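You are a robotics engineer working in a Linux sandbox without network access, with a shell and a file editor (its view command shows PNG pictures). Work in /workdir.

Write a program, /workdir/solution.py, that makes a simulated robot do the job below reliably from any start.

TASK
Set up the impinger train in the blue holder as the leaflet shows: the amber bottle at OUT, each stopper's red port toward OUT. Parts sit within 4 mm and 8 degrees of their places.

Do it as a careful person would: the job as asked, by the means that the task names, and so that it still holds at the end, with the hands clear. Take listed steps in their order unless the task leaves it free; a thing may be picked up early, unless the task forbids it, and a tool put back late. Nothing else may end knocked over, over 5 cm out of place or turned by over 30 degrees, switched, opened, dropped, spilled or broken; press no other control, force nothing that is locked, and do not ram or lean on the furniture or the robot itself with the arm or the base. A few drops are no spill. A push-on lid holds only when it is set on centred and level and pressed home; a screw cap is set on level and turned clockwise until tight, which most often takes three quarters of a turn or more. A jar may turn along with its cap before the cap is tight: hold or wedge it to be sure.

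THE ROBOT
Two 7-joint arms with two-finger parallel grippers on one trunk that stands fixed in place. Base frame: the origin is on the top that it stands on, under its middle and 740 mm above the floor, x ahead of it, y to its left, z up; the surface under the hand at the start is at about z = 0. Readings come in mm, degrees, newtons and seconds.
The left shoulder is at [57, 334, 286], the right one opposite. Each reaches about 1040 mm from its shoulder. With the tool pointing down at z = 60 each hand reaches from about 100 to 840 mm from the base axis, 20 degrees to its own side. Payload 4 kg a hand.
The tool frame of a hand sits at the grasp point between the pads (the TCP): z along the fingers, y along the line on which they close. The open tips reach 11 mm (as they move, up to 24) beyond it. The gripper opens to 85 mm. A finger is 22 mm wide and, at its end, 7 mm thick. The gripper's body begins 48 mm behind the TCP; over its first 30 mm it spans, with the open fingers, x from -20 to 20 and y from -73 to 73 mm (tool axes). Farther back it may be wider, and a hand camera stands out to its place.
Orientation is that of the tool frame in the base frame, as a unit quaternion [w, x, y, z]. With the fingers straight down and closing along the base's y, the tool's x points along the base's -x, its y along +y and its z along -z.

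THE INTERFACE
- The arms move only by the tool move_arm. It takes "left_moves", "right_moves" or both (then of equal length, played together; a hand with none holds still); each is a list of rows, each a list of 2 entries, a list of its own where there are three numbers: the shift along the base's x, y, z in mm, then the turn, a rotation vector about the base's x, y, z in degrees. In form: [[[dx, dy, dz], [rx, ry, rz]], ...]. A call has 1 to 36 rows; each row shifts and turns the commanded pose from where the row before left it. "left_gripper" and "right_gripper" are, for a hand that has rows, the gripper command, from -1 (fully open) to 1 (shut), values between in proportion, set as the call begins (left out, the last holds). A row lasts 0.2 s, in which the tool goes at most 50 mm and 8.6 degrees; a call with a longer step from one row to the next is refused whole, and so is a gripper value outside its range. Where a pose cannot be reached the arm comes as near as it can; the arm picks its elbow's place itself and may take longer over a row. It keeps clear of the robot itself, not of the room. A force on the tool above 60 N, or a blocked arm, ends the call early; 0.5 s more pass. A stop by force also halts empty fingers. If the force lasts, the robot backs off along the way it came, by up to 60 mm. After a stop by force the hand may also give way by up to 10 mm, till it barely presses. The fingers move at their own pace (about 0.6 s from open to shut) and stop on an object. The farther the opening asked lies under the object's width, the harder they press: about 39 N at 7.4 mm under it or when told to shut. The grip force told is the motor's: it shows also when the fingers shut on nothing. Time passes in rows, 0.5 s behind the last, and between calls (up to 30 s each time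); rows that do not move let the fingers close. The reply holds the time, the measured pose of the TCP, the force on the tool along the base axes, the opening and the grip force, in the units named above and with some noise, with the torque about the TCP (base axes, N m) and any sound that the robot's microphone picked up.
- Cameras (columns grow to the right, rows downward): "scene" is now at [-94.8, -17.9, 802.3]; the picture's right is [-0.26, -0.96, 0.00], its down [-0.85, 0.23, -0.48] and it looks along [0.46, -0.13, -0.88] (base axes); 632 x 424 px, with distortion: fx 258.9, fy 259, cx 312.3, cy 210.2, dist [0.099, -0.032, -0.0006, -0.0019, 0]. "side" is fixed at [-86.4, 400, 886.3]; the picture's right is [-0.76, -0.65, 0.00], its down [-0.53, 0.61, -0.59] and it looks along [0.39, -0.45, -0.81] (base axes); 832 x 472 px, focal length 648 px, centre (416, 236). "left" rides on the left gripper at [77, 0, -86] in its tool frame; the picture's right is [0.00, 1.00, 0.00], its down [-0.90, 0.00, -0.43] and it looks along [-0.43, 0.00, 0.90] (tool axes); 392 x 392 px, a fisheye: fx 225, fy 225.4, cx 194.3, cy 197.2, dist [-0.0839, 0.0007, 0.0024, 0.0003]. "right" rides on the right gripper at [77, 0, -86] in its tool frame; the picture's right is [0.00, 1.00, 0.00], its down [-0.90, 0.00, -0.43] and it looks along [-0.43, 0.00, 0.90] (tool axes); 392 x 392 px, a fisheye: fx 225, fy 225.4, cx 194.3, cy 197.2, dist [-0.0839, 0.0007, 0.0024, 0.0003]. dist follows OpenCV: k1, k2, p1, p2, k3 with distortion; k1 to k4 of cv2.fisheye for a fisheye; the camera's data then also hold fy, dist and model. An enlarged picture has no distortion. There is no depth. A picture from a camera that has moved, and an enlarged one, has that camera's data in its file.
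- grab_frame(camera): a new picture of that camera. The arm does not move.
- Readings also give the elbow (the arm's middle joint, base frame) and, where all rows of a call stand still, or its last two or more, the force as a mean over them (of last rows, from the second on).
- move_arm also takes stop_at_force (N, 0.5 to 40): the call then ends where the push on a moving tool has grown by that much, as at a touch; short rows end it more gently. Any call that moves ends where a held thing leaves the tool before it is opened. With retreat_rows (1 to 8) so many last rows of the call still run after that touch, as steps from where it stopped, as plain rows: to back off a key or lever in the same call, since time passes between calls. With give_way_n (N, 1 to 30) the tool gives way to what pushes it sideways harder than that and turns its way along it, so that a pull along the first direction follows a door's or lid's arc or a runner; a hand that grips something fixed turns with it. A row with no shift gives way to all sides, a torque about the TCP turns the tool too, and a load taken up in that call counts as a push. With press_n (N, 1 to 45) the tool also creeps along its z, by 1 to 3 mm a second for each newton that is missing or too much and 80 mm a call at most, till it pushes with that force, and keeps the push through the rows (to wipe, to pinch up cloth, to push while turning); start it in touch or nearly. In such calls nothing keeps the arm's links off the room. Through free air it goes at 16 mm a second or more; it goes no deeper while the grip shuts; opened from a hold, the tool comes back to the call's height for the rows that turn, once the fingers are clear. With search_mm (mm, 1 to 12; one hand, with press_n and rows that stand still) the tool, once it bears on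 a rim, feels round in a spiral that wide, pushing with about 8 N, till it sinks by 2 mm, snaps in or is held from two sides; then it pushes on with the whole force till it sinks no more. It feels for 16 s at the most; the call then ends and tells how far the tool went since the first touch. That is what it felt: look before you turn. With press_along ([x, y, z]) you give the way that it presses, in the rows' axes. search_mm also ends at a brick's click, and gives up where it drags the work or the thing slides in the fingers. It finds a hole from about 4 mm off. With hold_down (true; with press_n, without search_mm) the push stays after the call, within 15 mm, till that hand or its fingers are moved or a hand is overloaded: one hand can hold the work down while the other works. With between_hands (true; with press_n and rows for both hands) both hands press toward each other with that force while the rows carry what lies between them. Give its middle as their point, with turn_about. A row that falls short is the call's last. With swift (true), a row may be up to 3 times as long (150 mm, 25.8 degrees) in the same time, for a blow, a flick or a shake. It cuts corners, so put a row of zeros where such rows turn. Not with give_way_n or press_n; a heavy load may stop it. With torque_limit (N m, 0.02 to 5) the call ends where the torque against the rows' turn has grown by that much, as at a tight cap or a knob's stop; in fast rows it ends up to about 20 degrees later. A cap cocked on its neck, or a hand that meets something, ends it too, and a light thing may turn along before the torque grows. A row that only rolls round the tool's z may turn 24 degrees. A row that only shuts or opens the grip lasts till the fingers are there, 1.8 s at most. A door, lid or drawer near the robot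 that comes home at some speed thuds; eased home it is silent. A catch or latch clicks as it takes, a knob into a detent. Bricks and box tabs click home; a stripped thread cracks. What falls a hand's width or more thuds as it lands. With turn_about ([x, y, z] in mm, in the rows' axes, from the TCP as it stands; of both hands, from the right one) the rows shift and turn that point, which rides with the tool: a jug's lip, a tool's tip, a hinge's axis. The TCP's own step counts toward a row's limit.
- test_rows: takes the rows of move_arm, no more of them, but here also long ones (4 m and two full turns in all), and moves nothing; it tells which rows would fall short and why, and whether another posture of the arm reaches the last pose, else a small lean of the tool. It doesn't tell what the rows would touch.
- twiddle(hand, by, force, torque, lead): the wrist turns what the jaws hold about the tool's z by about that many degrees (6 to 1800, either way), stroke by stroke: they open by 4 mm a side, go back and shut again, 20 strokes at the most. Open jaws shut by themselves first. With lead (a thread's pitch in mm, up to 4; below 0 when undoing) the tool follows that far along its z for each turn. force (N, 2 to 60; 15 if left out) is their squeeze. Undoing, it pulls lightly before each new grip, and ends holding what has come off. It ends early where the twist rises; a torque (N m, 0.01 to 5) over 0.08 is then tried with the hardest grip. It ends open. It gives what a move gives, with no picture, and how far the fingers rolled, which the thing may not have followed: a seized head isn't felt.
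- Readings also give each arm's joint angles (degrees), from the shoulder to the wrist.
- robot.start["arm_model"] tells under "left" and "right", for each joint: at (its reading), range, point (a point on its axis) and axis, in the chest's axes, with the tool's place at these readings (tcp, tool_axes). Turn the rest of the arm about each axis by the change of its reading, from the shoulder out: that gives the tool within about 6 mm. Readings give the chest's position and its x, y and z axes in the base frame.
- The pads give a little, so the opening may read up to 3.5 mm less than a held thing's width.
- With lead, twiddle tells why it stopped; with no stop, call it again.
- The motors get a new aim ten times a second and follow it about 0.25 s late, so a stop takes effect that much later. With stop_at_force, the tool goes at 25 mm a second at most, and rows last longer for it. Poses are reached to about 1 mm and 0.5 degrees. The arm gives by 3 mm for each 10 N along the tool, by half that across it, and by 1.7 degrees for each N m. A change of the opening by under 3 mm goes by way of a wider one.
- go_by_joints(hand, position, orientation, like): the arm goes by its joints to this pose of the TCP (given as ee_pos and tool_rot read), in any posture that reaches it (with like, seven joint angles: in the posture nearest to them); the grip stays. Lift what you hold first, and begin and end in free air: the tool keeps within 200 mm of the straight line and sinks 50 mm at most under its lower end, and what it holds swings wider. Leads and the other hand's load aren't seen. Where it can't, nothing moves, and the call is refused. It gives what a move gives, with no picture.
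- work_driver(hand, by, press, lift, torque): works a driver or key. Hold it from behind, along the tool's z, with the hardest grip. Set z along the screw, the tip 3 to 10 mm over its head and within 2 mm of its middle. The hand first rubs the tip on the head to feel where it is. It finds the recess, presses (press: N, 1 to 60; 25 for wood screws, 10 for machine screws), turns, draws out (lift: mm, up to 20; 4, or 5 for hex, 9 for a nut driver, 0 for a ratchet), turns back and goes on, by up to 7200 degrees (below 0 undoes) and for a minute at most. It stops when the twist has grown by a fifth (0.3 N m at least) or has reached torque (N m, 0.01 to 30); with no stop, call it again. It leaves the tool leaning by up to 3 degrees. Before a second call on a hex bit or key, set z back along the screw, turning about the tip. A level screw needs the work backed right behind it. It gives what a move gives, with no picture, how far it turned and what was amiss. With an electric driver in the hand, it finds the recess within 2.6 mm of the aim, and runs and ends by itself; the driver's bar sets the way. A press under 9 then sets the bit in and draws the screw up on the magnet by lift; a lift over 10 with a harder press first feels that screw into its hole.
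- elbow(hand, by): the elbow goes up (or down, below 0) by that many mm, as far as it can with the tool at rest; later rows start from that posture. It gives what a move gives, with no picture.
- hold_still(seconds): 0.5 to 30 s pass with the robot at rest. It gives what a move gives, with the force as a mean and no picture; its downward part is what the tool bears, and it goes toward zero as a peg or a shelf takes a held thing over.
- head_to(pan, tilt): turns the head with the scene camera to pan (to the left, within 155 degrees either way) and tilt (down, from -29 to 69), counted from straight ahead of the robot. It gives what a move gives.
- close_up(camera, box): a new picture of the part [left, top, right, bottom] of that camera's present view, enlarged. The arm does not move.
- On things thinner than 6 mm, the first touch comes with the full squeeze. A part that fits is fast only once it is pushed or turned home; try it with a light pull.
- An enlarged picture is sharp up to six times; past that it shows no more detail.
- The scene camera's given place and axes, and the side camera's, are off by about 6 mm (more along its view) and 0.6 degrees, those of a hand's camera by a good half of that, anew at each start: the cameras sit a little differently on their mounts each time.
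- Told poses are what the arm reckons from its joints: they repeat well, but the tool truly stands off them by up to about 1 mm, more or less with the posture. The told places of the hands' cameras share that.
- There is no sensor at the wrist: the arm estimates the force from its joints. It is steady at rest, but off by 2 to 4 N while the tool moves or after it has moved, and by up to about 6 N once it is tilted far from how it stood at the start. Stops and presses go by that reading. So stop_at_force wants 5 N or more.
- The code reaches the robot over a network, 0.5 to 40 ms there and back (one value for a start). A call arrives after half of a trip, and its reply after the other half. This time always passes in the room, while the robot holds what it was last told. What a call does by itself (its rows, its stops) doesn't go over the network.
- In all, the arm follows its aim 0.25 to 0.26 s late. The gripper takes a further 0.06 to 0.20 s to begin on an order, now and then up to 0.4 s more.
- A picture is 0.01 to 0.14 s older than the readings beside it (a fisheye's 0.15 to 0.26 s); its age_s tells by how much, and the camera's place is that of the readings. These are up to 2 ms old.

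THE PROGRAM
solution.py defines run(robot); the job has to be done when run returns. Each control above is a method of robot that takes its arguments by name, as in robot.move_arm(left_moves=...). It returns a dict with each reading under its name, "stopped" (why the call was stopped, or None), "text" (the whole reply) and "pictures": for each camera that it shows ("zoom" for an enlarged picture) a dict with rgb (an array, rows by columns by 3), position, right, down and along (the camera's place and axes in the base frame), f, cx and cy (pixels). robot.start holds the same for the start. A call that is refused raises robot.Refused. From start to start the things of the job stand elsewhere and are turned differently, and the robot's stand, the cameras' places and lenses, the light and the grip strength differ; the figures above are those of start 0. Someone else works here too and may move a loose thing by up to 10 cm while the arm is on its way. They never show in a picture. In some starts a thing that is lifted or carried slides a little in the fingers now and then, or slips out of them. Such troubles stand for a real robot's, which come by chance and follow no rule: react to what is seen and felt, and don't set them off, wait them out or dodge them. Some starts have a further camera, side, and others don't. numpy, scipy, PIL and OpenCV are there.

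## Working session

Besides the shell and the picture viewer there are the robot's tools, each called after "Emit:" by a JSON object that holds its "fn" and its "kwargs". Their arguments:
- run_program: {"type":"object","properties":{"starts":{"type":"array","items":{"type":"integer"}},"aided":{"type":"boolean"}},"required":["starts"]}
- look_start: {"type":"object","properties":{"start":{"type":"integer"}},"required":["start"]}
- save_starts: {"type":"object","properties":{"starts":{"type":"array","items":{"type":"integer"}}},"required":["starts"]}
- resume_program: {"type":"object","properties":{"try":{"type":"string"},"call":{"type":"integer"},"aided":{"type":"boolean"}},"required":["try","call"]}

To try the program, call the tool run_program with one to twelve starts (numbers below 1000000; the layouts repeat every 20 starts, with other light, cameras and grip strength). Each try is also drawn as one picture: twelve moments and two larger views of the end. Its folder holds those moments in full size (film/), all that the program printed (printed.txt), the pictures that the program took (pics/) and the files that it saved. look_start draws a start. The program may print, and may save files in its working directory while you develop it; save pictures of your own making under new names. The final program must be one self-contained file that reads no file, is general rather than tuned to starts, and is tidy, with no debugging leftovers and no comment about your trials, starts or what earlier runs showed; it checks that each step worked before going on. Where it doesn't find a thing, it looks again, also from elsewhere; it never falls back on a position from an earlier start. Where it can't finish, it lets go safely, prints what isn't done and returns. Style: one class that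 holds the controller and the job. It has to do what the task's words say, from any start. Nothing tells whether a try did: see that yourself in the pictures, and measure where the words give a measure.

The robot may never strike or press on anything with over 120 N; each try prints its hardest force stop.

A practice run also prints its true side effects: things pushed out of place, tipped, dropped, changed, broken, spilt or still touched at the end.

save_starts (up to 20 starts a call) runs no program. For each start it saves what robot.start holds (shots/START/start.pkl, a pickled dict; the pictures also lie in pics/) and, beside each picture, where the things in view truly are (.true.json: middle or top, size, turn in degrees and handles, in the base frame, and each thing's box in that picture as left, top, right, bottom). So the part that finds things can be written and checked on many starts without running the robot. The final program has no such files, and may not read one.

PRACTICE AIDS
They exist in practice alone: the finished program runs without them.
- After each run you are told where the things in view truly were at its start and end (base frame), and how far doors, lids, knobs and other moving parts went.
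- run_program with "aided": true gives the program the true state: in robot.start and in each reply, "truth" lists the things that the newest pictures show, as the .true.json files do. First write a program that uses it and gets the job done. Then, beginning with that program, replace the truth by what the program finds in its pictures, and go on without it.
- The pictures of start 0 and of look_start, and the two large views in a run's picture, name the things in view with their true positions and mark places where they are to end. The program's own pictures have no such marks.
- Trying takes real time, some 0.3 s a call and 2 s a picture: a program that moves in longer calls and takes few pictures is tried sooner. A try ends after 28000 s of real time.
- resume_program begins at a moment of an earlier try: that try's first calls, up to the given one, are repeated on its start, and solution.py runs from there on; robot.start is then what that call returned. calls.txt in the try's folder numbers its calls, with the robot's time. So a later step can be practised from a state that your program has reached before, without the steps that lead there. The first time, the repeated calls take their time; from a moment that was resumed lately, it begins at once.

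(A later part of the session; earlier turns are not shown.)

Emit:
{"fn": "run_program", "kwargs": {"starts": [1,3,5,8,11,12,14,16,17,18,22,27], "aided": true}}

```text
start 1: the program ran to its end; ended at 808 s after 366 calls; force stops 0; side effects: none; picture: runs/011_start1/film.png
truly, at the start (base frame, mm): clear impinger bottle middle [175.0, -175.0, 50.0], turned -65.0 degrees; impinger stopper middle [393.0, -168.0, 20.0], turned 156.0 degrees; dip tube middle [285.0, 60.0, 64.0], turned 90.0 degrees; clear impinger bottle middle [68.0, -101.0, 50.0], turned -32.0 degrees; impinger stopper middle [511.0, -73.0, 20.0], turned -113.0 degrees; dip tube middle [325.0, 60.0, 64.0], turned 90.0 degrees; clear impinger bottle middle [264.0, -99.0, 50.0], turned -91.0 degrees; impinger stopper middle [159.0, -542.0, 20.0], turned -91.0 degrees; dip tube middle [365.0, 60.0, 64.0], turned 90.0 degrees; amber impinger bottle middle [212.0, -11.0, 50.0], turned -13.0 degrees; impinger stopper middle [360.0, -771.0, 20.0], turned 2.0 degrees; dip tube middle [405.0, 60.0, 64.0], turned 90.0 degrees; glass bend middle [146.0, -650.0, 20.0], turned -12.0 degrees; glass bend middle [410.0, -248.0, 20.0], turned 77.0 degrees; glass bend middle [203.0, -697.0, 20.0], turned -101.0 degrees; inlet filter middle [267.0, -354.0, 23.0], turned 110.0 degrees
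truly, at the end (base frame, mm): clear impinger bottle middle [316.0, -216.0, 56.0], turned 39.0 degrees; impinger stopper middle [316.0, -217.0, 114.0], turned -91.0 degrees; dip tube middle [316.0, -209.0, 76.0], turned 179.0 degrees; clear impinger bottle middle [315.0, -341.0, 56.0], turned 119.0 degrees; impinger stopper middle [315.0, -278.0, 114.0], turned -89.0 degrees; dip tube middle [315.0, -332.0, 76.0], turned -179.0 degrees; clear impinger bottle middle [315.0, -278.0, 56.0], turned 14.0 degrees; impinger stopper middle [316.0, -402.0, 114.0], turned -91.0 degrees; dip tube middle [316.0, -394.0, 76.0], turned -159.0 degrees; amber impinger bottle middle [315.0, -403.0, 56.0], turned 2.0 degrees; impinger stopper middle [315.0, -341.0, 114.0], turned -91.0 degrees; dip tube middle [315.0, -270.0, 76.0], turned -164.0 degrees; glass bend middle [315.0, -247.0, 142.0], turned 90.0 degrees; glass bend middle [315.0, -309.0, 142.0], turned 90.0 degrees; glass bend middle [315.0, -372.0, 142.0], turned -89.0 degrees; inlet filter middle [316.0, -209.0, 145.0], turned -130.0 degrees
[36] the train is set up

start 3: the program ran to its end; ended at 881 s after 408 calls; force stops 0; side effects: none; picture: runs/011_start3/film.png
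truly, at the start (base frame, mm): clear impinger bottle middle [157.0, -355.0, 50.0], turned 135.0 degrees; impinger stopper middle [444.0, -279.0, 20.0], turned -175.0 degrees; dip tube middle [285.0, -40.0, 64.0], turned 90.0 degrees; clear impinger bottle middle [241.0, -97.0, 50.0], turned -123.0 degrees; impinger stopper middle [438.0, -171.0, 20.0], turned -42.0 degrees; dip tube middle [325.0, -40.0, 64.0], turned 90.0 degrees; clear impinger bottle middle [382.0, -260.0, 50.0], turned 179.0 degrees; impinger stopper middle [341.0, -727.0, 20.0], turned -133.0 degrees; dip tube middle [365.0, -40.0, 64.0], turned 90.0 degrees; amber impinger bottle middle [371.0, -188.0, 50.0], turned 100.0 degrees; impinger stopper middle [471.0, -844.0, 20.0], turned -125.0 degrees; dip tube middle [405.0, -40.0, 64.0], turned 90.0 degrees; glass bend middle [125.0, -573.0, 20.0], turned 13.0 degrees; glass bend middle [413.0, -545.0, 20.0], turned -125.0 degrees; glass bend middle [399.0, -820.0, 20.0], turned 73.0 degrees; inlet filter middle [93.0, -811.0, 23.0], turned 168.0 degrees
truly, at the end (base frame, mm): clear impinger bottle middle [316.0, -441.0, 56.0], turned 75.0 degrees; impinger stopper middle [315.0, -503.0, 114.0], turned -89.0 degrees; dip tube middle [316.0, -309.0, 76.0], turned 166.0 degrees; clear impinger bottle middle [316.0, -317.0, 56.0], turned 103.0 degrees; impinger stopper middle [316.0, -318.0, 114.0], turned -90.0 degrees; dip tube middle [316.0, -371.0, 76.0], turned -165.0 degrees; clear impinger bottle middle [315.0, -379.0, 56.0], turned 44.0 degrees; impinger stopper middle [316.0, -379.0, 114.0], turned -89.0 degrees; dip tube middle [316.0, -433.0, 76.0], turned -155.0 degrees; amber impinger bottle middle [315.0, -503.0, 56.0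], turned 161.0 degrees; impinger stopper middle [316.0, -441.0, 114.0], turned -89.0 degrees; dip tube middle [316.0, -495.0, 76.0], turned 1.0 degrees; glass bend middle [316.0, -472.0, 142.0], turned 89.0 degrees; glass bend middle [316.0, -349.0, 142.0], turned -90.0 degrees; glass bend middle [316.0, -410.0, 142.0], turned 91.0 degrees; inlet filter middle [316.0, -309.0, 145.0], turned -87.0 degrees
[4] the stopper is not between the fingers
[13] the glass bend slid in the fingers
[36] the train is set up

start 5: the program ran to its end; ended at 946 s after 404 calls; force stops 0; side effects: none; picture: runs/011_start5/film.png
truly, at the start (base frame, mm): clear impinger bottle middle [82.0, -82.0, 50.0], turned -20.0 degrees; impinger stopper middle [340.0, -13.0, 20.0], turned 2.0 degrees; dip tube middle [285.0, 160.0, 64.0], turned 90.0 degrees; clear impinger bottle middle [191.0, 104.0, 50.0], turned 7.0 degrees; impinger stopper middle [419.0, 13.0, 20.0], turned -4.0 degrees; dip tube middle [325.0, 160.0, 64.0], turned 90.0 degrees; clear impinger bottle middle [205.0, -33.0, 50.0], turned -2.0 degrees; impinger stopper middle [117.0, -440.0, 20.0], turned 38.0 degrees; dip tube middle [365.0, 160.0, 64.0], turned 90.0 degrees; amber impinger bottle middle [283.0, 73.0, 50.0], turned -67.0 degrees; impinger stopper middle [476.0, -539.0, 20.0], turned 83.0 degrees; dip tube middle [405.0, 160.0, 64.0], turned 90.0 degrees; glass bend middle [121.0, -626.0, 20.0], turned -119.0 degrees; glass bend middle [158.0, -351.0, 20.0], turned -11.0 degrees; glass bend middle [253.0, -270.0, 5.0], turned 160.0 degrees; inlet filter middle [238.0, -152.0, 23.0], turned -77.0 degrees
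truly, at the end (base frame, mm): clear impinger bottle middle [315.0, -241.0, 56.0], turned -35.0 degrees; impinger stopper middle [315.0, -118.0, 114.0], turned -90.0 degrees; dip tube middle [316.0, -109.0, 76.0], turned 180.0 degrees; clear impinger bottle middle [315.0, -179.0, 56.0], turned 157.0 degrees; impinger stopper middle [315.0, -179.0, 114.0], turned -93.0 degrees; dip tube middle [315.0, -171.0, 76.0], turned -180.0 degrees; clear impinger bottle middle [315.0, -117.0, 56.0], turned -121.0 degrees; impinger stopper middle [316.0, -303.0, 114.0], turned -91.0 degrees; dip tube middle [316.0, -233.0, 76.0], turned -180.0 degrees; amber impinger bottle middle [315.0, -303.0, 56.0], turned 53.0 degrees; impinger stopper middle [316.0, -241.0, 114.0], turned -92.0 degrees; dip tube middle [316.0, -295.0, 76.0], turned -180.0 degrees; glass bend middle [315.0, -149.0, 142.0], turned -90.0 degrees; glass bend middle [315.0, -210.0, 142.0], turned 91.0 degrees; glass bend middle [316.0, -273.0, 142.0], turned -90.0 degrees; inlet filter middle [316.0, -110.0, 145.0], turned 28.0 degrees
[36] the train is set up

start 8: the program ran to its end; ended at 798 s after 368 calls; force stops 0; side effects: none; picture: runs/011_start8/film.png
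truly, at the start (base frame, mm): clear impinger bottle middle [186.0, 49.0, 50.0], turned 56.0 degrees; impinger stopper middle [310.0, 227.0, 20.0], turned 57.0 degrees; dip tube middle [235.0, 410.0, 64.0], turned 90.0 degrees; clear impinger bottle middle [163.0, 323.0, 50.0], turned 77.0 degrees; impinger stopper middle [478.0, 343.0, 20.0], turned -173.0 degrees; dip tube middle [275.0, 410.0, 64.0], turned 90.0 degrees; clear impinger bottle middle [213.0, 224.0, 50.0], turned -13.0 degrees; impinger stopper middle [302.0, -316.0, 20.0], turned -159.0 degrees; dip tube middle [315.0, 410.0, 64.0], turned 90.0 degrees; amber impinger bottle middle [230.0, 321.0, 50.0], turned -103.0 degrees; impinger stopper middle [221.0, -400.0, 20.0], turned 149.0 degrees; dip tube middle [355.0, 410.0, 64.0], turned 90.0 degrees; glass bend middle [116.0, -43.0, 20.0], turned -42.0 degrees; glass bend middle [192.0, -341.0, 20.0], turned 176.0 degrees; glass bend middle [385.0, -41.0, 20.0], turned -38.0 degrees; inlet filter middle [183.0, -271.0, 23.0], turned 18.0 degrees
truly, at the end (base frame, mm): clear impinger bottle middle [265.0, 133.0, 56.0], turned 176.0 degrees; impinger stopper middle [264.0, 71.0, 114.0], turned -89.0 degrees; dip tube middle [265.0, -45.0, 76.0], turned -23.0 degrees; clear impinger bottle middle [265.0, 9.0, 56.0], turned 1.0 degrees; impinger stopper middle [266.0, 133.0, 114.0], turned -90.0 degrees; dip tube middle [266.0, 18.0, 76.0], turned 0.0 degrees; clear impinger bottle middle [265.0, 71.0, 56.0], turned 92.0 degrees; impinger stopper middle [266.0, 9.0, 114.0], turned -91.0 degrees; dip tube middle [264.0, 80.0, 76.0], turned 0.0 degrees; amber impinger bottle middle [265.0, -54.0, 56.0], turned -14.0 degrees; impinger stopper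 middle [265.0, -54.0, 114.0], turned -92.0 degrees; dip tube middle [265.0, 141.0, 76.0], turned 1.0 degrees; glass bend middle [265.0, 40.0, 142.0], turned -88.0 degrees; glass bend middle [265.0, -22.0, 142.0], turned 90.0 degrees; glass bend middle [265.0, 102.0, 142.0], turned -92.0 degrees; inlet filter middle [265.0, 141.0, 145.0], turned -72.0 degrees
[16] the hose barb slid in the fingers
[36] the train is set up

start 11: the program ran to its end; ended at 990 s after 427 calls; force stops 0; side effects: none; picture: runs/011_start11/film.png
truly, at the start (base frame, mm): clear impinger bottle middle [205.0, 51.0, 50.0], turned 69.0 degrees; impinger stopper middle [425.0, 69.0, 20.0], turned 49.0 degrees; dip tube middle [285.0, 360.0, 64.0], turned 90.0 degrees; clear impinger bottle middle [251.0, 194.0, 50.0], turned 38.0 degrees; impinger stopper middle [504.0, 214.0, 20.0], turned -170.0 degrees; dip tube middle [325.0, 360.0, 64.0], turned 90.0 degrees; clear impinger bottle middle [394.0, 157.0, 50.0], turned 41.0 degrees; impinger stopper middle [318.0, -377.0, 20.0], turned 153.0 degrees; dip tube middle [365.0, 360.0, 64.0], turned 90.0 degrees; amber impinger bottle middle [302.0, 268.0, 50.0], turned 17.0 degrees; impinger stopper middle [405.0, -354.0, 20.0], turned 173.0 degrees; dip tube middle [405.0, 360.0, 64.0], turned 90.0 degrees; glass bend middle [136.0, -134.0, 20.0], turned 138.0 degrees; glass bend middle [229.0, -106.0, 20.0], turned 163.0 degrees; glass bend middle [149.0, -202.0, 20.0], turned 104.0 degrees; inlet filter middle [455.0, -191.0, 23.0], turned 86.0 degrees
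truly, at the end (base frame, mm): clear impinger bottle middle [315.0, 83.0, 56.0], turned -170.0 degrees; impinger stopper middle [314.0, 21.0, 114.0], turned -94.0 degrees; dip tube middle [316.0, -94.0, 76.0], turned -1.0 degrees; clear impinger bottle middle [315.0, -41.0, 56.0], turned -111.0 degrees; impinger stopper middle [314.0, -42.0, 114.0], turned -90.0 degrees; dip tube middle [314.0, -33.0, 76.0], turned -1.0 degrees; clear impinger bottle middle [315.0, 21.0, 56.0], turned 144.0 degrees; impinger stopper middle [316.0, -103.0, 114.0], turned -90.0 degrees; dip tube middle [315.0, 92.0, 76.0], turned -2.0 degrees; amber impinger bottle middle [315.0, -103.0, 56.0], turned -120.0 degrees; impinger stopper middle [314.0, 83.0, 114.0], turned -92.0 degrees; dip tube middle [315.0, 30.0, 76.0], turned -1.0 degrees; glass bend middle [314.0, -10.0, 142.0], turned 91.0 degrees; glass bend middle [315.0, 52.0, 142.0], turned -89.0 degrees; glass bend middle [315.0, -72.0, 142.0], turned 92.0 degrees; inlet filter middle [315.0, 92.0, 145.0], turned -170.0 degrees
[3] the amber bottle does not go in
[3] the amber bottle does not go in
[3] the amber bottle does not go in
[14] the glass bend slid in the fingers
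[16] the hose barb left the fingers
[36] the train is set up

start 12: the program ran to its end; ended at 779 s after 175 calls; force stops 0; side effects: none; picture: runs/011_start12/film.png
truly, at the start (base frame, mm): clear impinger bottle middle [174.0, 218.0, 50.0], turned 30.0 degrees; impinger stopper middle [447.0, 230.0, 20.0], turned -40.0 degrees; dip tube middle [285.0, 460.0, 64.0], turned 90.0 degrees; clear impinger bottle middle [115.0, 263.0, 50.0], turned 86.0 degrees; impinger stopper middle [417.0, 327.0, 20.0], turned -94.0 degrees; dip tube middle [325.0, 460.0, 64.0], turned 90.0 degrees; clear impinger bottle middle [368.0, 204.0, 50.0], turned -159.0 degrees; impinger stopper middle [364.0, -313.0, 20.0], turned -105.0 degrees; dip tube middle [365.0, 460.0, 64.0], turned 90.0 degrees; amber impinger bottle middle [251.0, 344.0, 50.0], turned 63.0 degrees; impinger stopper middle [242.0, -266.0, 20.0], turned -2.0 degrees; dip tube middle [405.0, 460.0, 64.0], turned 90.0 degrees; glass bend middle [180.0, 104.0, 20.0], turned 68.0 degrees; glass bend middle [362.0, -217.0, 20.0], turned 15.0 degrees; glass bend middle [447.0, -224.0, 20.0], turned -43.0 degrees; inlet filter middle [410.0, 116.0, 23.0], turned 118.0 degrees
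truly, at the end (base frame, mm): clear impinger bottle middle [315.0, 121.0, 56.0], turned 148.0 degrees; impinger stopper middle [447.0, 230.0, 20.0], turned -40.0 degrees; dip tube middle [285.0, 460.0, 64.0], turned 90.0 degrees; clear impinger bottle middle [115.0, 263.0, 50.0], turned 86.0 degrees; impinger stopper middle [417.0, 327.0, 20.0], turned -94.0 degrees; dip tube middle [325.0, 460.0, 64.0], turned 90.0 degrees; clear impinger bottle middle [314.0, 184.0, 56.0], turned -50.0 degrees; impinger stopper middle [364.0, -313.0, 20.0], turned -105.0 degrees; dip tube middle [365.0, 460.0, 64.0], turned 90.0 degrees; amber impinger bottle middle [251.0, 344.0, 50.0], turned 63.0 degrees; impinger stopper middle [242.0, -266.0, 20.0], turned -2.0 degrees; dip tube middle [405.0, 460.0, 64.0], turned 90.0 degrees; glass bend middle [180.0, 104.0, 20.0], turned 68.0 degrees; glass bend middle [362.0, -217.0, 20.0], turned 15.0 degrees; glass bend middle [447.0, -224.0, 20.0], turned -43.0 degrees; inlet filter middle [410.0, 116.0, 23.0], turned 118.0 degrees
[2] the clear bottle is not where it was
[2] the clear bottle is not where it was
[2] the clear bottle is not where it was
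[2] the fingers cannot get at the clear bottle
[2] the fingers cannot get at the clear bottle
[2] the clear bottle is not where it was
[2] the clear bottle is not where it was
[2] the fingers cannot get at the clear bottle
[2] the clear bottle is not where it was
[2] the clear bottle is not where it was
[2] the clear bottle is not between the fingers
[2] the clear bottle is not where it was
[2] not done: clear bottle, amber bottle, stopper, stopper, stop

start 14: the program ran to its end; ended at 807 s after 361 calls; force stops 0; side effects: none; picture: runs/011_start14/film.png
truly, at the start (base frame, mm): clear impinger bottle middle [133.0, -75.0, 50.0], turned -112.0 degrees; impinger stopper middle [343.0, -21.0, 20.0], turned 55.0 degrees; dip tube middle [235.0, 310.0, 64.0], turned 90.0 degrees; clear impinger bottle middle [123.0, 149.0, 50.0], turned 37.0 degrees; impinger stopper middle [431.0, 131.0, 20.0], turned -140.0 degrees; dip tube middle [275.0, 310.0, 64.0], turned 90.0 degrees; clear impinger bottle middle [296.0, 84.0, 50.0], turned -167.0 degrees; impinger stopper middle [226.0, -493.0, 20.0], turned -134.0 degrees; dip tube middle [315.0, 310.0, 64.0], turned 90.0 degrees; amber impinger bottle middle [289.0, 211.0, 50.0], turned -125.0 degrees; impinger stopper middle [310.0, -488.0, 20.0], turned -166.0 degrees; dip tube middle [355.0, 310.0, 64.0], turned 90.0 degrees; glass bend middle [68.0, -108.0, 20.0], turned -101.0 degrees; glass bend middle [177.0, -380.0, 20.0], turned 82.0 degrees; glass bend middle [314.0, -421.0, 20.0], turned 9.0 degrees; inlet filter middle [327.0, -182.0, 23.0], turned -43.0 degrees
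truly, at the end (base frame, mm): clear impinger bottle middle [265.0, -30.0, 56.0], turned 128.0 degrees; impinger stopper middle [266.0, -30.0, 114.0], turned -91.0 degrees; dip tube middle [266.0, -145.0, 76.0], turned -1.0 degrees; clear impinger bottle middle [265.0, -91.0, 56.0], turned 157.0 degrees; impinger stopper middle [266.0, 33.0, 114.0], turned -91.0 degrees; dip tube middle [265.0, -84.0, 76.0], turned 0.0 degrees; clear impinger bottle middle [265.0, 33.0, 56.0], turned -46.0 degrees; impinger stopper middle [266.0, -153.0, 114.0], turned -90.0 degrees; dip tube middle [266.0, -21.0, 76.0], turned 1.0 degrees; amber impinger bottle middle [265.0, -153.0, 56.0], turned -140.0 degrees; impinger stopper middle [265.0, -92.0, 114.0], turned -89.0 degrees; dip tube middle [266.0, 41.0, 76.0], turned 0.0 degrees; glass bend middle [265.0, -61.0, 142.0], turned -90.0 degrees; glass bend middle [266.0, -122.0, 142.0], turned 90.0 degrees; glass bend middle [266.0, 1.0, 142.0], turned -90.0 degrees; inlet filter middle [266.0, 41.0, 145.0], turned 48.0 degrees
[36] the train is set up

start 16: the program ran to its end; ended at 839 s after 375 calls; force stops 0; side effects: none; picture: runs/011_start16/film.png
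truly, at the start (base frame, mm): clear impinger bottle middle [140.0, -20.0, 50.0], turned 166.0 degrees; impinger stopper middle [506.0, 103.0, 20.0], turned 56.0 degrees; dip tube middle [285.0, 260.0, 64.0], turned 90.0 degrees; clear impinger bottle middle [143.0, 140.0, 50.0], turned 96.0 degrees; impinger stopper middle [598.0, 116.0, 20.0], turned -58.0 degrees; dip tube middle [325.0, 260.0, 64.0], turned 90.0 degrees; clear impinger bottle middle [399.0, 10.0, 50.0], turned -88.0 degrees; impinger stopper middle [200.0, -253.0, 20.0], turned 81.0 degrees; dip tube middle [365.0, 260.0, 64.0], turned 90.0 degrees; amber impinger bottle middle [281.0, 139.0, 50.0], turned -3.0 degrees; impinger stopper middle [413.0, -223.0, 20.0], turned -44.0 degrees; dip tube middle [405.0, 260.0, 64.0], turned 90.0 degrees; glass bend middle [243.0, -186.0, 20.0], turned 39.0 degrees; glass bend middle [437.0, -108.0, 20.0], turned -16.0 degrees; glass bend middle [340.0, -458.0, 20.0], turned -167.0 degrees; inlet filter middle [386.0, -166.0, 23.0], turned -159.0 degrees
truly, at the end (base frame, mm): clear impinger bottle middle [315.0, -141.0, 56.0], turned 92.0 degrees; impinger stopper middle [315.0, -17.0, 114.0], turned -91.0 degrees; dip tube middle [315.0, -194.0, 76.0], turned 161.0 degrees; clear impinger bottle middle [315.0, -79.0, 56.0], turned -136.0 degrees; impinger stopper middle [315.0, -80.0, 114.0], turned -88.0 degrees; dip tube middle [315.0, -133.0, 76.0], turned 1.0 degrees; clear impinger bottle middle [315.0, -17.0, 56.0], turned 17.0 degrees; impinger stopper middle [315.0, -202.0, 114.0], turned -91.0 degrees; dip tube middle [316.0, -9.0, 76.0], turned 0.0 degrees; amber impinger bottle middle [315.0, -202.0, 56.0], turned 96.0 degrees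; impinger stopper middle [315.0, -142.0, 114.0], turned -89.0 degrees; dip tube middle [315.0, -71.0, 76.0], turned 1.0 degrees; glass bend middle [315.0, -172.0, 142.0], turned 89.0 degrees; glass bend middle [315.0, -111.0, 142.0], turned -89.0 degrees; glass bend middle [315.0, -48.0, 142.0], turned 89.0 degrees; inlet filter middle [315.0, -9.0, 145.0], turned 156.0 degrees
[56] the hose barb is not where it was
[14] the glass bend does not go in
[14] the glass bend slid in the fingers
[36] the train is set up

start 17: the program ran to its end; ended at 813 s after 365 calls; force stops 0; side effects: none; picture: runs/011_start17/film.png
truly, at the start (base frame, mm): clear impinger bottle middle [170.0, 83.0, 50.0], turned -22.0 degrees; impinger stopper middle [393.0, 52.0, 20.0], turned 93.0 degrees; dip tube middle [285.0, 310.0, 64.0], turned 90.0 degrees; clear impinger bottle middle [143.0, 165.0, 50.0], turned 101.0 degrees; impinger stopper middle [444.0, 256.0, 20.0], turned 159.0 degrees; dip tube middle [325.0, 310.0, 64.0], turned 90.0 degrees; clear impinger bottle middle [458.0, 52.0, 50.0], turned 99.0 degrees; impinger stopper middle [193.0, -383.0, 20.0], turned -23.0 degrees; dip tube middle [365.0, 310.0, 64.0], turned 90.0 degrees; amber impinger bottle middle [361.0, 159.0, 50.0], turned 40.0 degrees; impinger stopper middle [460.0, -430.0, 20.0], turned -12.0 degrees; dip tube middle [405.0, 310.0, 64.0], turned 90.0 degrees; glass bend middle [443.0, -18.0, 20.0], turned -10.0 degrees; glass bend middle [409.0, -180.0, 20.0], turned 169.0 degrees; glass bend middle [238.0, 6.0, 20.0], turned 80.0 degrees; inlet filter middle [425.0, -111.0, 23.0], turned 57.0 degrees
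truly, at the end (base frame, mm): clear impinger bottle middle [315.0, -29.0, 56.0], turned 98.0 degrees; impinger stopper middle [315.0, 32.0, 114.0], turned -90.0 degrees; dip tube middle [315.0, -145.0, 76.0], turned 0.0 degrees; clear impinger bottle middle [316.0, -91.0, 56.0], turned -139.0 degrees; impinger stopper middle [315.0, -29.0, 114.0], turned -90.0 degrees; dip tube middle [316.0, -83.0, 76.0], turned 0.0 degrees; clear impinger bottle middle [315.0, 33.0, 56.0], turned -156.0 degrees; impinger stopper middle [315.0, -153.0, 114.0], turned -90.0 degrees; dip tube middle [315.0, 41.0, 76.0], turned 0.0 degrees; amber impinger bottle middle [315.0, -153.0, 56.0], turned 130.0 degrees; impinger stopper middle [316.0, -92.0, 114.0], turned -90.0 degrees; dip tube middle [315.0, -21.0, 76.0], turned 0.0 degrees; glass bend middle [314.0, 1.0, 142.0], turned -90.0 degrees; glass bend middle [316.0, -60.0, 142.0], turned 92.0 degrees; glass bend middle [315.0, -122.0, 142.0], turned 89.0 degrees; inlet filter middle [315.0, 40.0, 145.0], turned 117.0 degrees
[36] the train is set up

start 18: the program ran to its end; ended at 864 s after 399 calls; force stops 0; side effects: none; picture: runs/011_start18/film.png
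truly, at the start (base frame, mm): clear impinger bottle middle [98.0, -44.0, 50.0], turned -20.0 degrees; impinger stopper middle [401.0, 35.0, 20.0], turned -89.0 degrees; dip tube middle [235.0, 310.0, 64.0], turned 90.0 degrees; clear impinger bottle middle [100.0, 131.0, 50.0], turned 13.0 degrees; impinger stopper middle [418.0, 273.0, 20.0], turned 46.0 degrees; dip tube middle [275.0, 310.0, 64.0], turned 90.0 degrees; clear impinger bottle middle [336.0, 90.0, 50.0], turned -162.0 degrees; impinger stopper middle [25.0, -249.0, 20.0], turned -74.0 degrees; dip tube middle [315.0, 310.0, 64.0], turned 90.0 degrees; amber impinger bottle middle [338.0, 195.0, 50.0], turned -61.0 degrees; impinger stopper middle [272.0, -407.0, 20.0], turned -4.0 degrees; dip tube middle [355.0, 310.0, 64.0], turned 90.0 degrees; glass bend middle [414.0, -82.0, 20.0], turned -38.0 degrees; glass bend middle [301.0, -526.0, 20.0], turned -53.0 degrees; glass bend middle [366.0, -154.0, 20.0], turned -137.0 degrees; inlet filter middle [309.0, -40.0, 23.0], turned -82.0 degrees
truly, at the end (base frame, mm): clear impinger bottle middle [265.0, -91.0, 56.0], turned -33.0 degrees; impinger stopper middle [266.0, 33.0, 114.0], turned -89.0 degrees; dip tube middle [266.0, -144.0, 76.0], turned -2.0 degrees; clear impinger bottle middle [265.0, -29.0, 56.0], turned -2.0 degrees; impinger stopper middle [266.0, -91.0, 114.0], turned -89.0 degrees; dip tube middle [266.0, -82.0, 76.0], turned 1.0 degrees; clear impinger bottle middle [265.0, 33.0, 56.0], turned -42.0 degrees; impinger stopper middle [265.0, -152.0, 114.0], turned -89.0 degrees; dip tube middle [266.0, -20.0, 76.0], turned 0.0 degrees; amber impinger bottle middle [266.0, -153.0, 56.0], turned -46.0 degrees; impinger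 stopper middle [266.0, -29.0, 114.0], turned -89.0 degrees; dip tube middle [266.0, 42.0, 76.0], turned 1.0 degrees; glass bend middle [266.0, -122.0, 142.0], turned -90.0 degrees; glass bend middle [266.0, -60.0, 142.0], turned -90.0 degrees; glass bend middle [266.0, 2.0, 142.0], turned 89.0 degrees; inlet filter middle [266.0, 42.0, 145.0], turned -156.0 degrees
[5] the stopper is not where it was
[36] the train is set up

start 22: the program ran to its end; ended at 886 s after 403 calls; force stops 0; side effects: none; picture: runs/011_start22/film.png
truly, at the start (base frame, mm): clear impinger bottle middle [224.0, 392.0, 50.0], turned -155.0 degrees; impinger stopper middle [425.0, 294.0, 20.0], turned -175.0 degrees; dip tube middle [285.0, 460.0, 64.0], turned 90.0 degrees; clear impinger bottle middle [240.0, 301.0, 50.0], turned -144.0 degrees; impinger stopper middle [527.0, 402.0, 20.0], turned -159.0 degrees; dip tube middle [325.0, 460.0, 64.0], turned 90.0 degrees; clear impinger bottle middle [430.0, 206.0, 50.0], turned 115.0 degrees; impinger stopper middle [210.0, -242.0, 20.0], turned -125.0 degrees; dip tube middle [365.0, 460.0, 64.0], turned 90.0 degrees; amber impinger bottle middle [323.0, 327.0, 50.0], turned -48.0 degrees; impinger stopper middle [404.0, -347.0, 20.0], turned -145.0 degrees; dip tube middle [405.0, 460.0, 64.0], turned 90.0 degrees; glass bend middle [191.0, -346.0, 20.0], turned -79.0 degrees; glass bend middle [211.0, -157.0, 20.0], turned -114.0 degrees; glass bend middle [493.0, -166.0, 20.0], turned 144.0 degrees; inlet filter middle [245.0, 186.0, 23.0], turned 128.0 degrees
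truly, at the end (base frame, mm): clear impinger bottle middle [315.0, 59.0, 56.0], turned 115.0 degrees; impinger stopper middle [316.0, -3.0, 114.0], turned -89.0 degrees; dip tube middle [314.0, 192.0, 76.0], turned 0.0 degrees; clear impinger bottle middle [315.0, 121.0, 56.0], turned -20.0 degrees; impinger stopper middle [314.0, 183.0, 114.0], turned -90.0 degrees; dip tube middle [315.0, 67.0, 76.0], turned 1.0 degrees; clear impinger bottle middle [315.0, 184.0, 56.0], turned -139.0 degrees; impinger stopper middle [315.0, 121.0, 114.0], turned -90.0 degrees; dip tube middle [315.0, 130.0, 76.0], turned -1.0 degrees; amber impinger bottle middle [315.0, -3.0, 56.0], turned -80.0 degrees; impinger stopper middle [315.0, 59.0, 114.0], turned -87.0 degrees; dip tube middle [316.0, 6.0, 76.0], turned 1.0 degrees; glass bend middle [316.0, 28.0, 142.0], turned -90.0 degrees; glass bend middle [314.0, 152.0, 142.0], turned -89.0 degrees; glass bend middle [315.0, 91.0, 142.0], turned 91.0 degrees; inlet filter middle [314.0, 192.0, 145.0], turned -127.0 degrees
[4] the stopper left the fingers
[36] the train is set up

start 27: the program ran to its end; ended at 797 s after 365 calls; force stops 0; side effects: none; picture: runs/011_start27/film.png
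truly, at the start (base frame, mm): clear impinger bottle middle [174.0, 151.0, 50.0], turned -161.0 degrees; impinger stopper middle [396.0, 47.0, 20.0], turned -92.0 degrees; dip tube middle [285.0, 260.0, 64.0], turned 90.0 degrees; clear impinger bottle middle [148.0, 259.0, 50.0], turned 96.0 degrees; impinger stopper middle [370.0, 180.0, 20.0], turned -110.0 degrees; dip tube middle [325.0, 260.0, 64.0], turned 90.0 degrees; clear impinger bottle middle [236.0, -3.0, 50.0], turned -132.0 degrees; impinger stopper middle [221.0, -466.0, 20.0], turned 19.0 degrees; dip tube middle [365.0, 260.0, 64.0], turned 90.0 degrees; amber impinger bottle middle [265.0, 126.0, 50.0], turned -89.0 degrees; impinger stopper middle [430.0, -516.0, 20.0], turned 175.0 degrees; dip tube middle [405.0, 260.0, 64.0], turned 90.0 degrees; glass bend middle [569.0, -374.0, 20.0], turned 37.0 degrees; glass bend middle [152.0, -395.0, 20.0], turned 49.0 degrees; glass bend middle [231.0, -107.0, 20.0], turned 164.0 degrees; inlet filter middle [461.0, -90.0, 23.0], turned 38.0 degrees
truly, at the end (base frame, mm): clear impinger bottle middle [316.0, -79.0, 56.0], turned -42.0 degrees; impinger stopper middle [316.0, -79.0, 114.0], turned -90.0 degrees; dip tube middle [315.0, -195.0, 76.0], turned -179.0 degrees; clear impinger bottle middle [315.0, -141.0, 56.0], turned 81.0 degrees; impinger stopper middle [315.0, -141.0, 114.0], turned -91.0 degrees; dip tube middle [316.0, -132.0, 76.0], turned 1.0 degrees; clear impinger bottle middle [316.0, -17.0, 56.0], turned -13.0 degrees; impinger stopper middle [316.0, -204.0, 114.0], turned -91.0 degrees; dip tube middle [316.0, -8.0, 76.0], turned 0.0 degrees; amber impinger bottle middle [315.0, -203.0, 56.0], turned 31.0 degrees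; impinger stopper middle [316.0, -17.0, 114.0], turned -90.0 degrees; dip tube middle [316.0, -70.0, 76.0], turned 0.0 degrees; glass bend middle [316.0, -47.0, 142.0], turned 89.0 degrees; glass bend middle [315.0, -171.0, 142.0], turned 90.0 degrees; glass bend middle [316.0, -110.0, 142.0], turned -89.0 degrees; inlet filter middle [317.0, -8.0, 145.0], turned 68.0 degrees
[36] the train is set up
```

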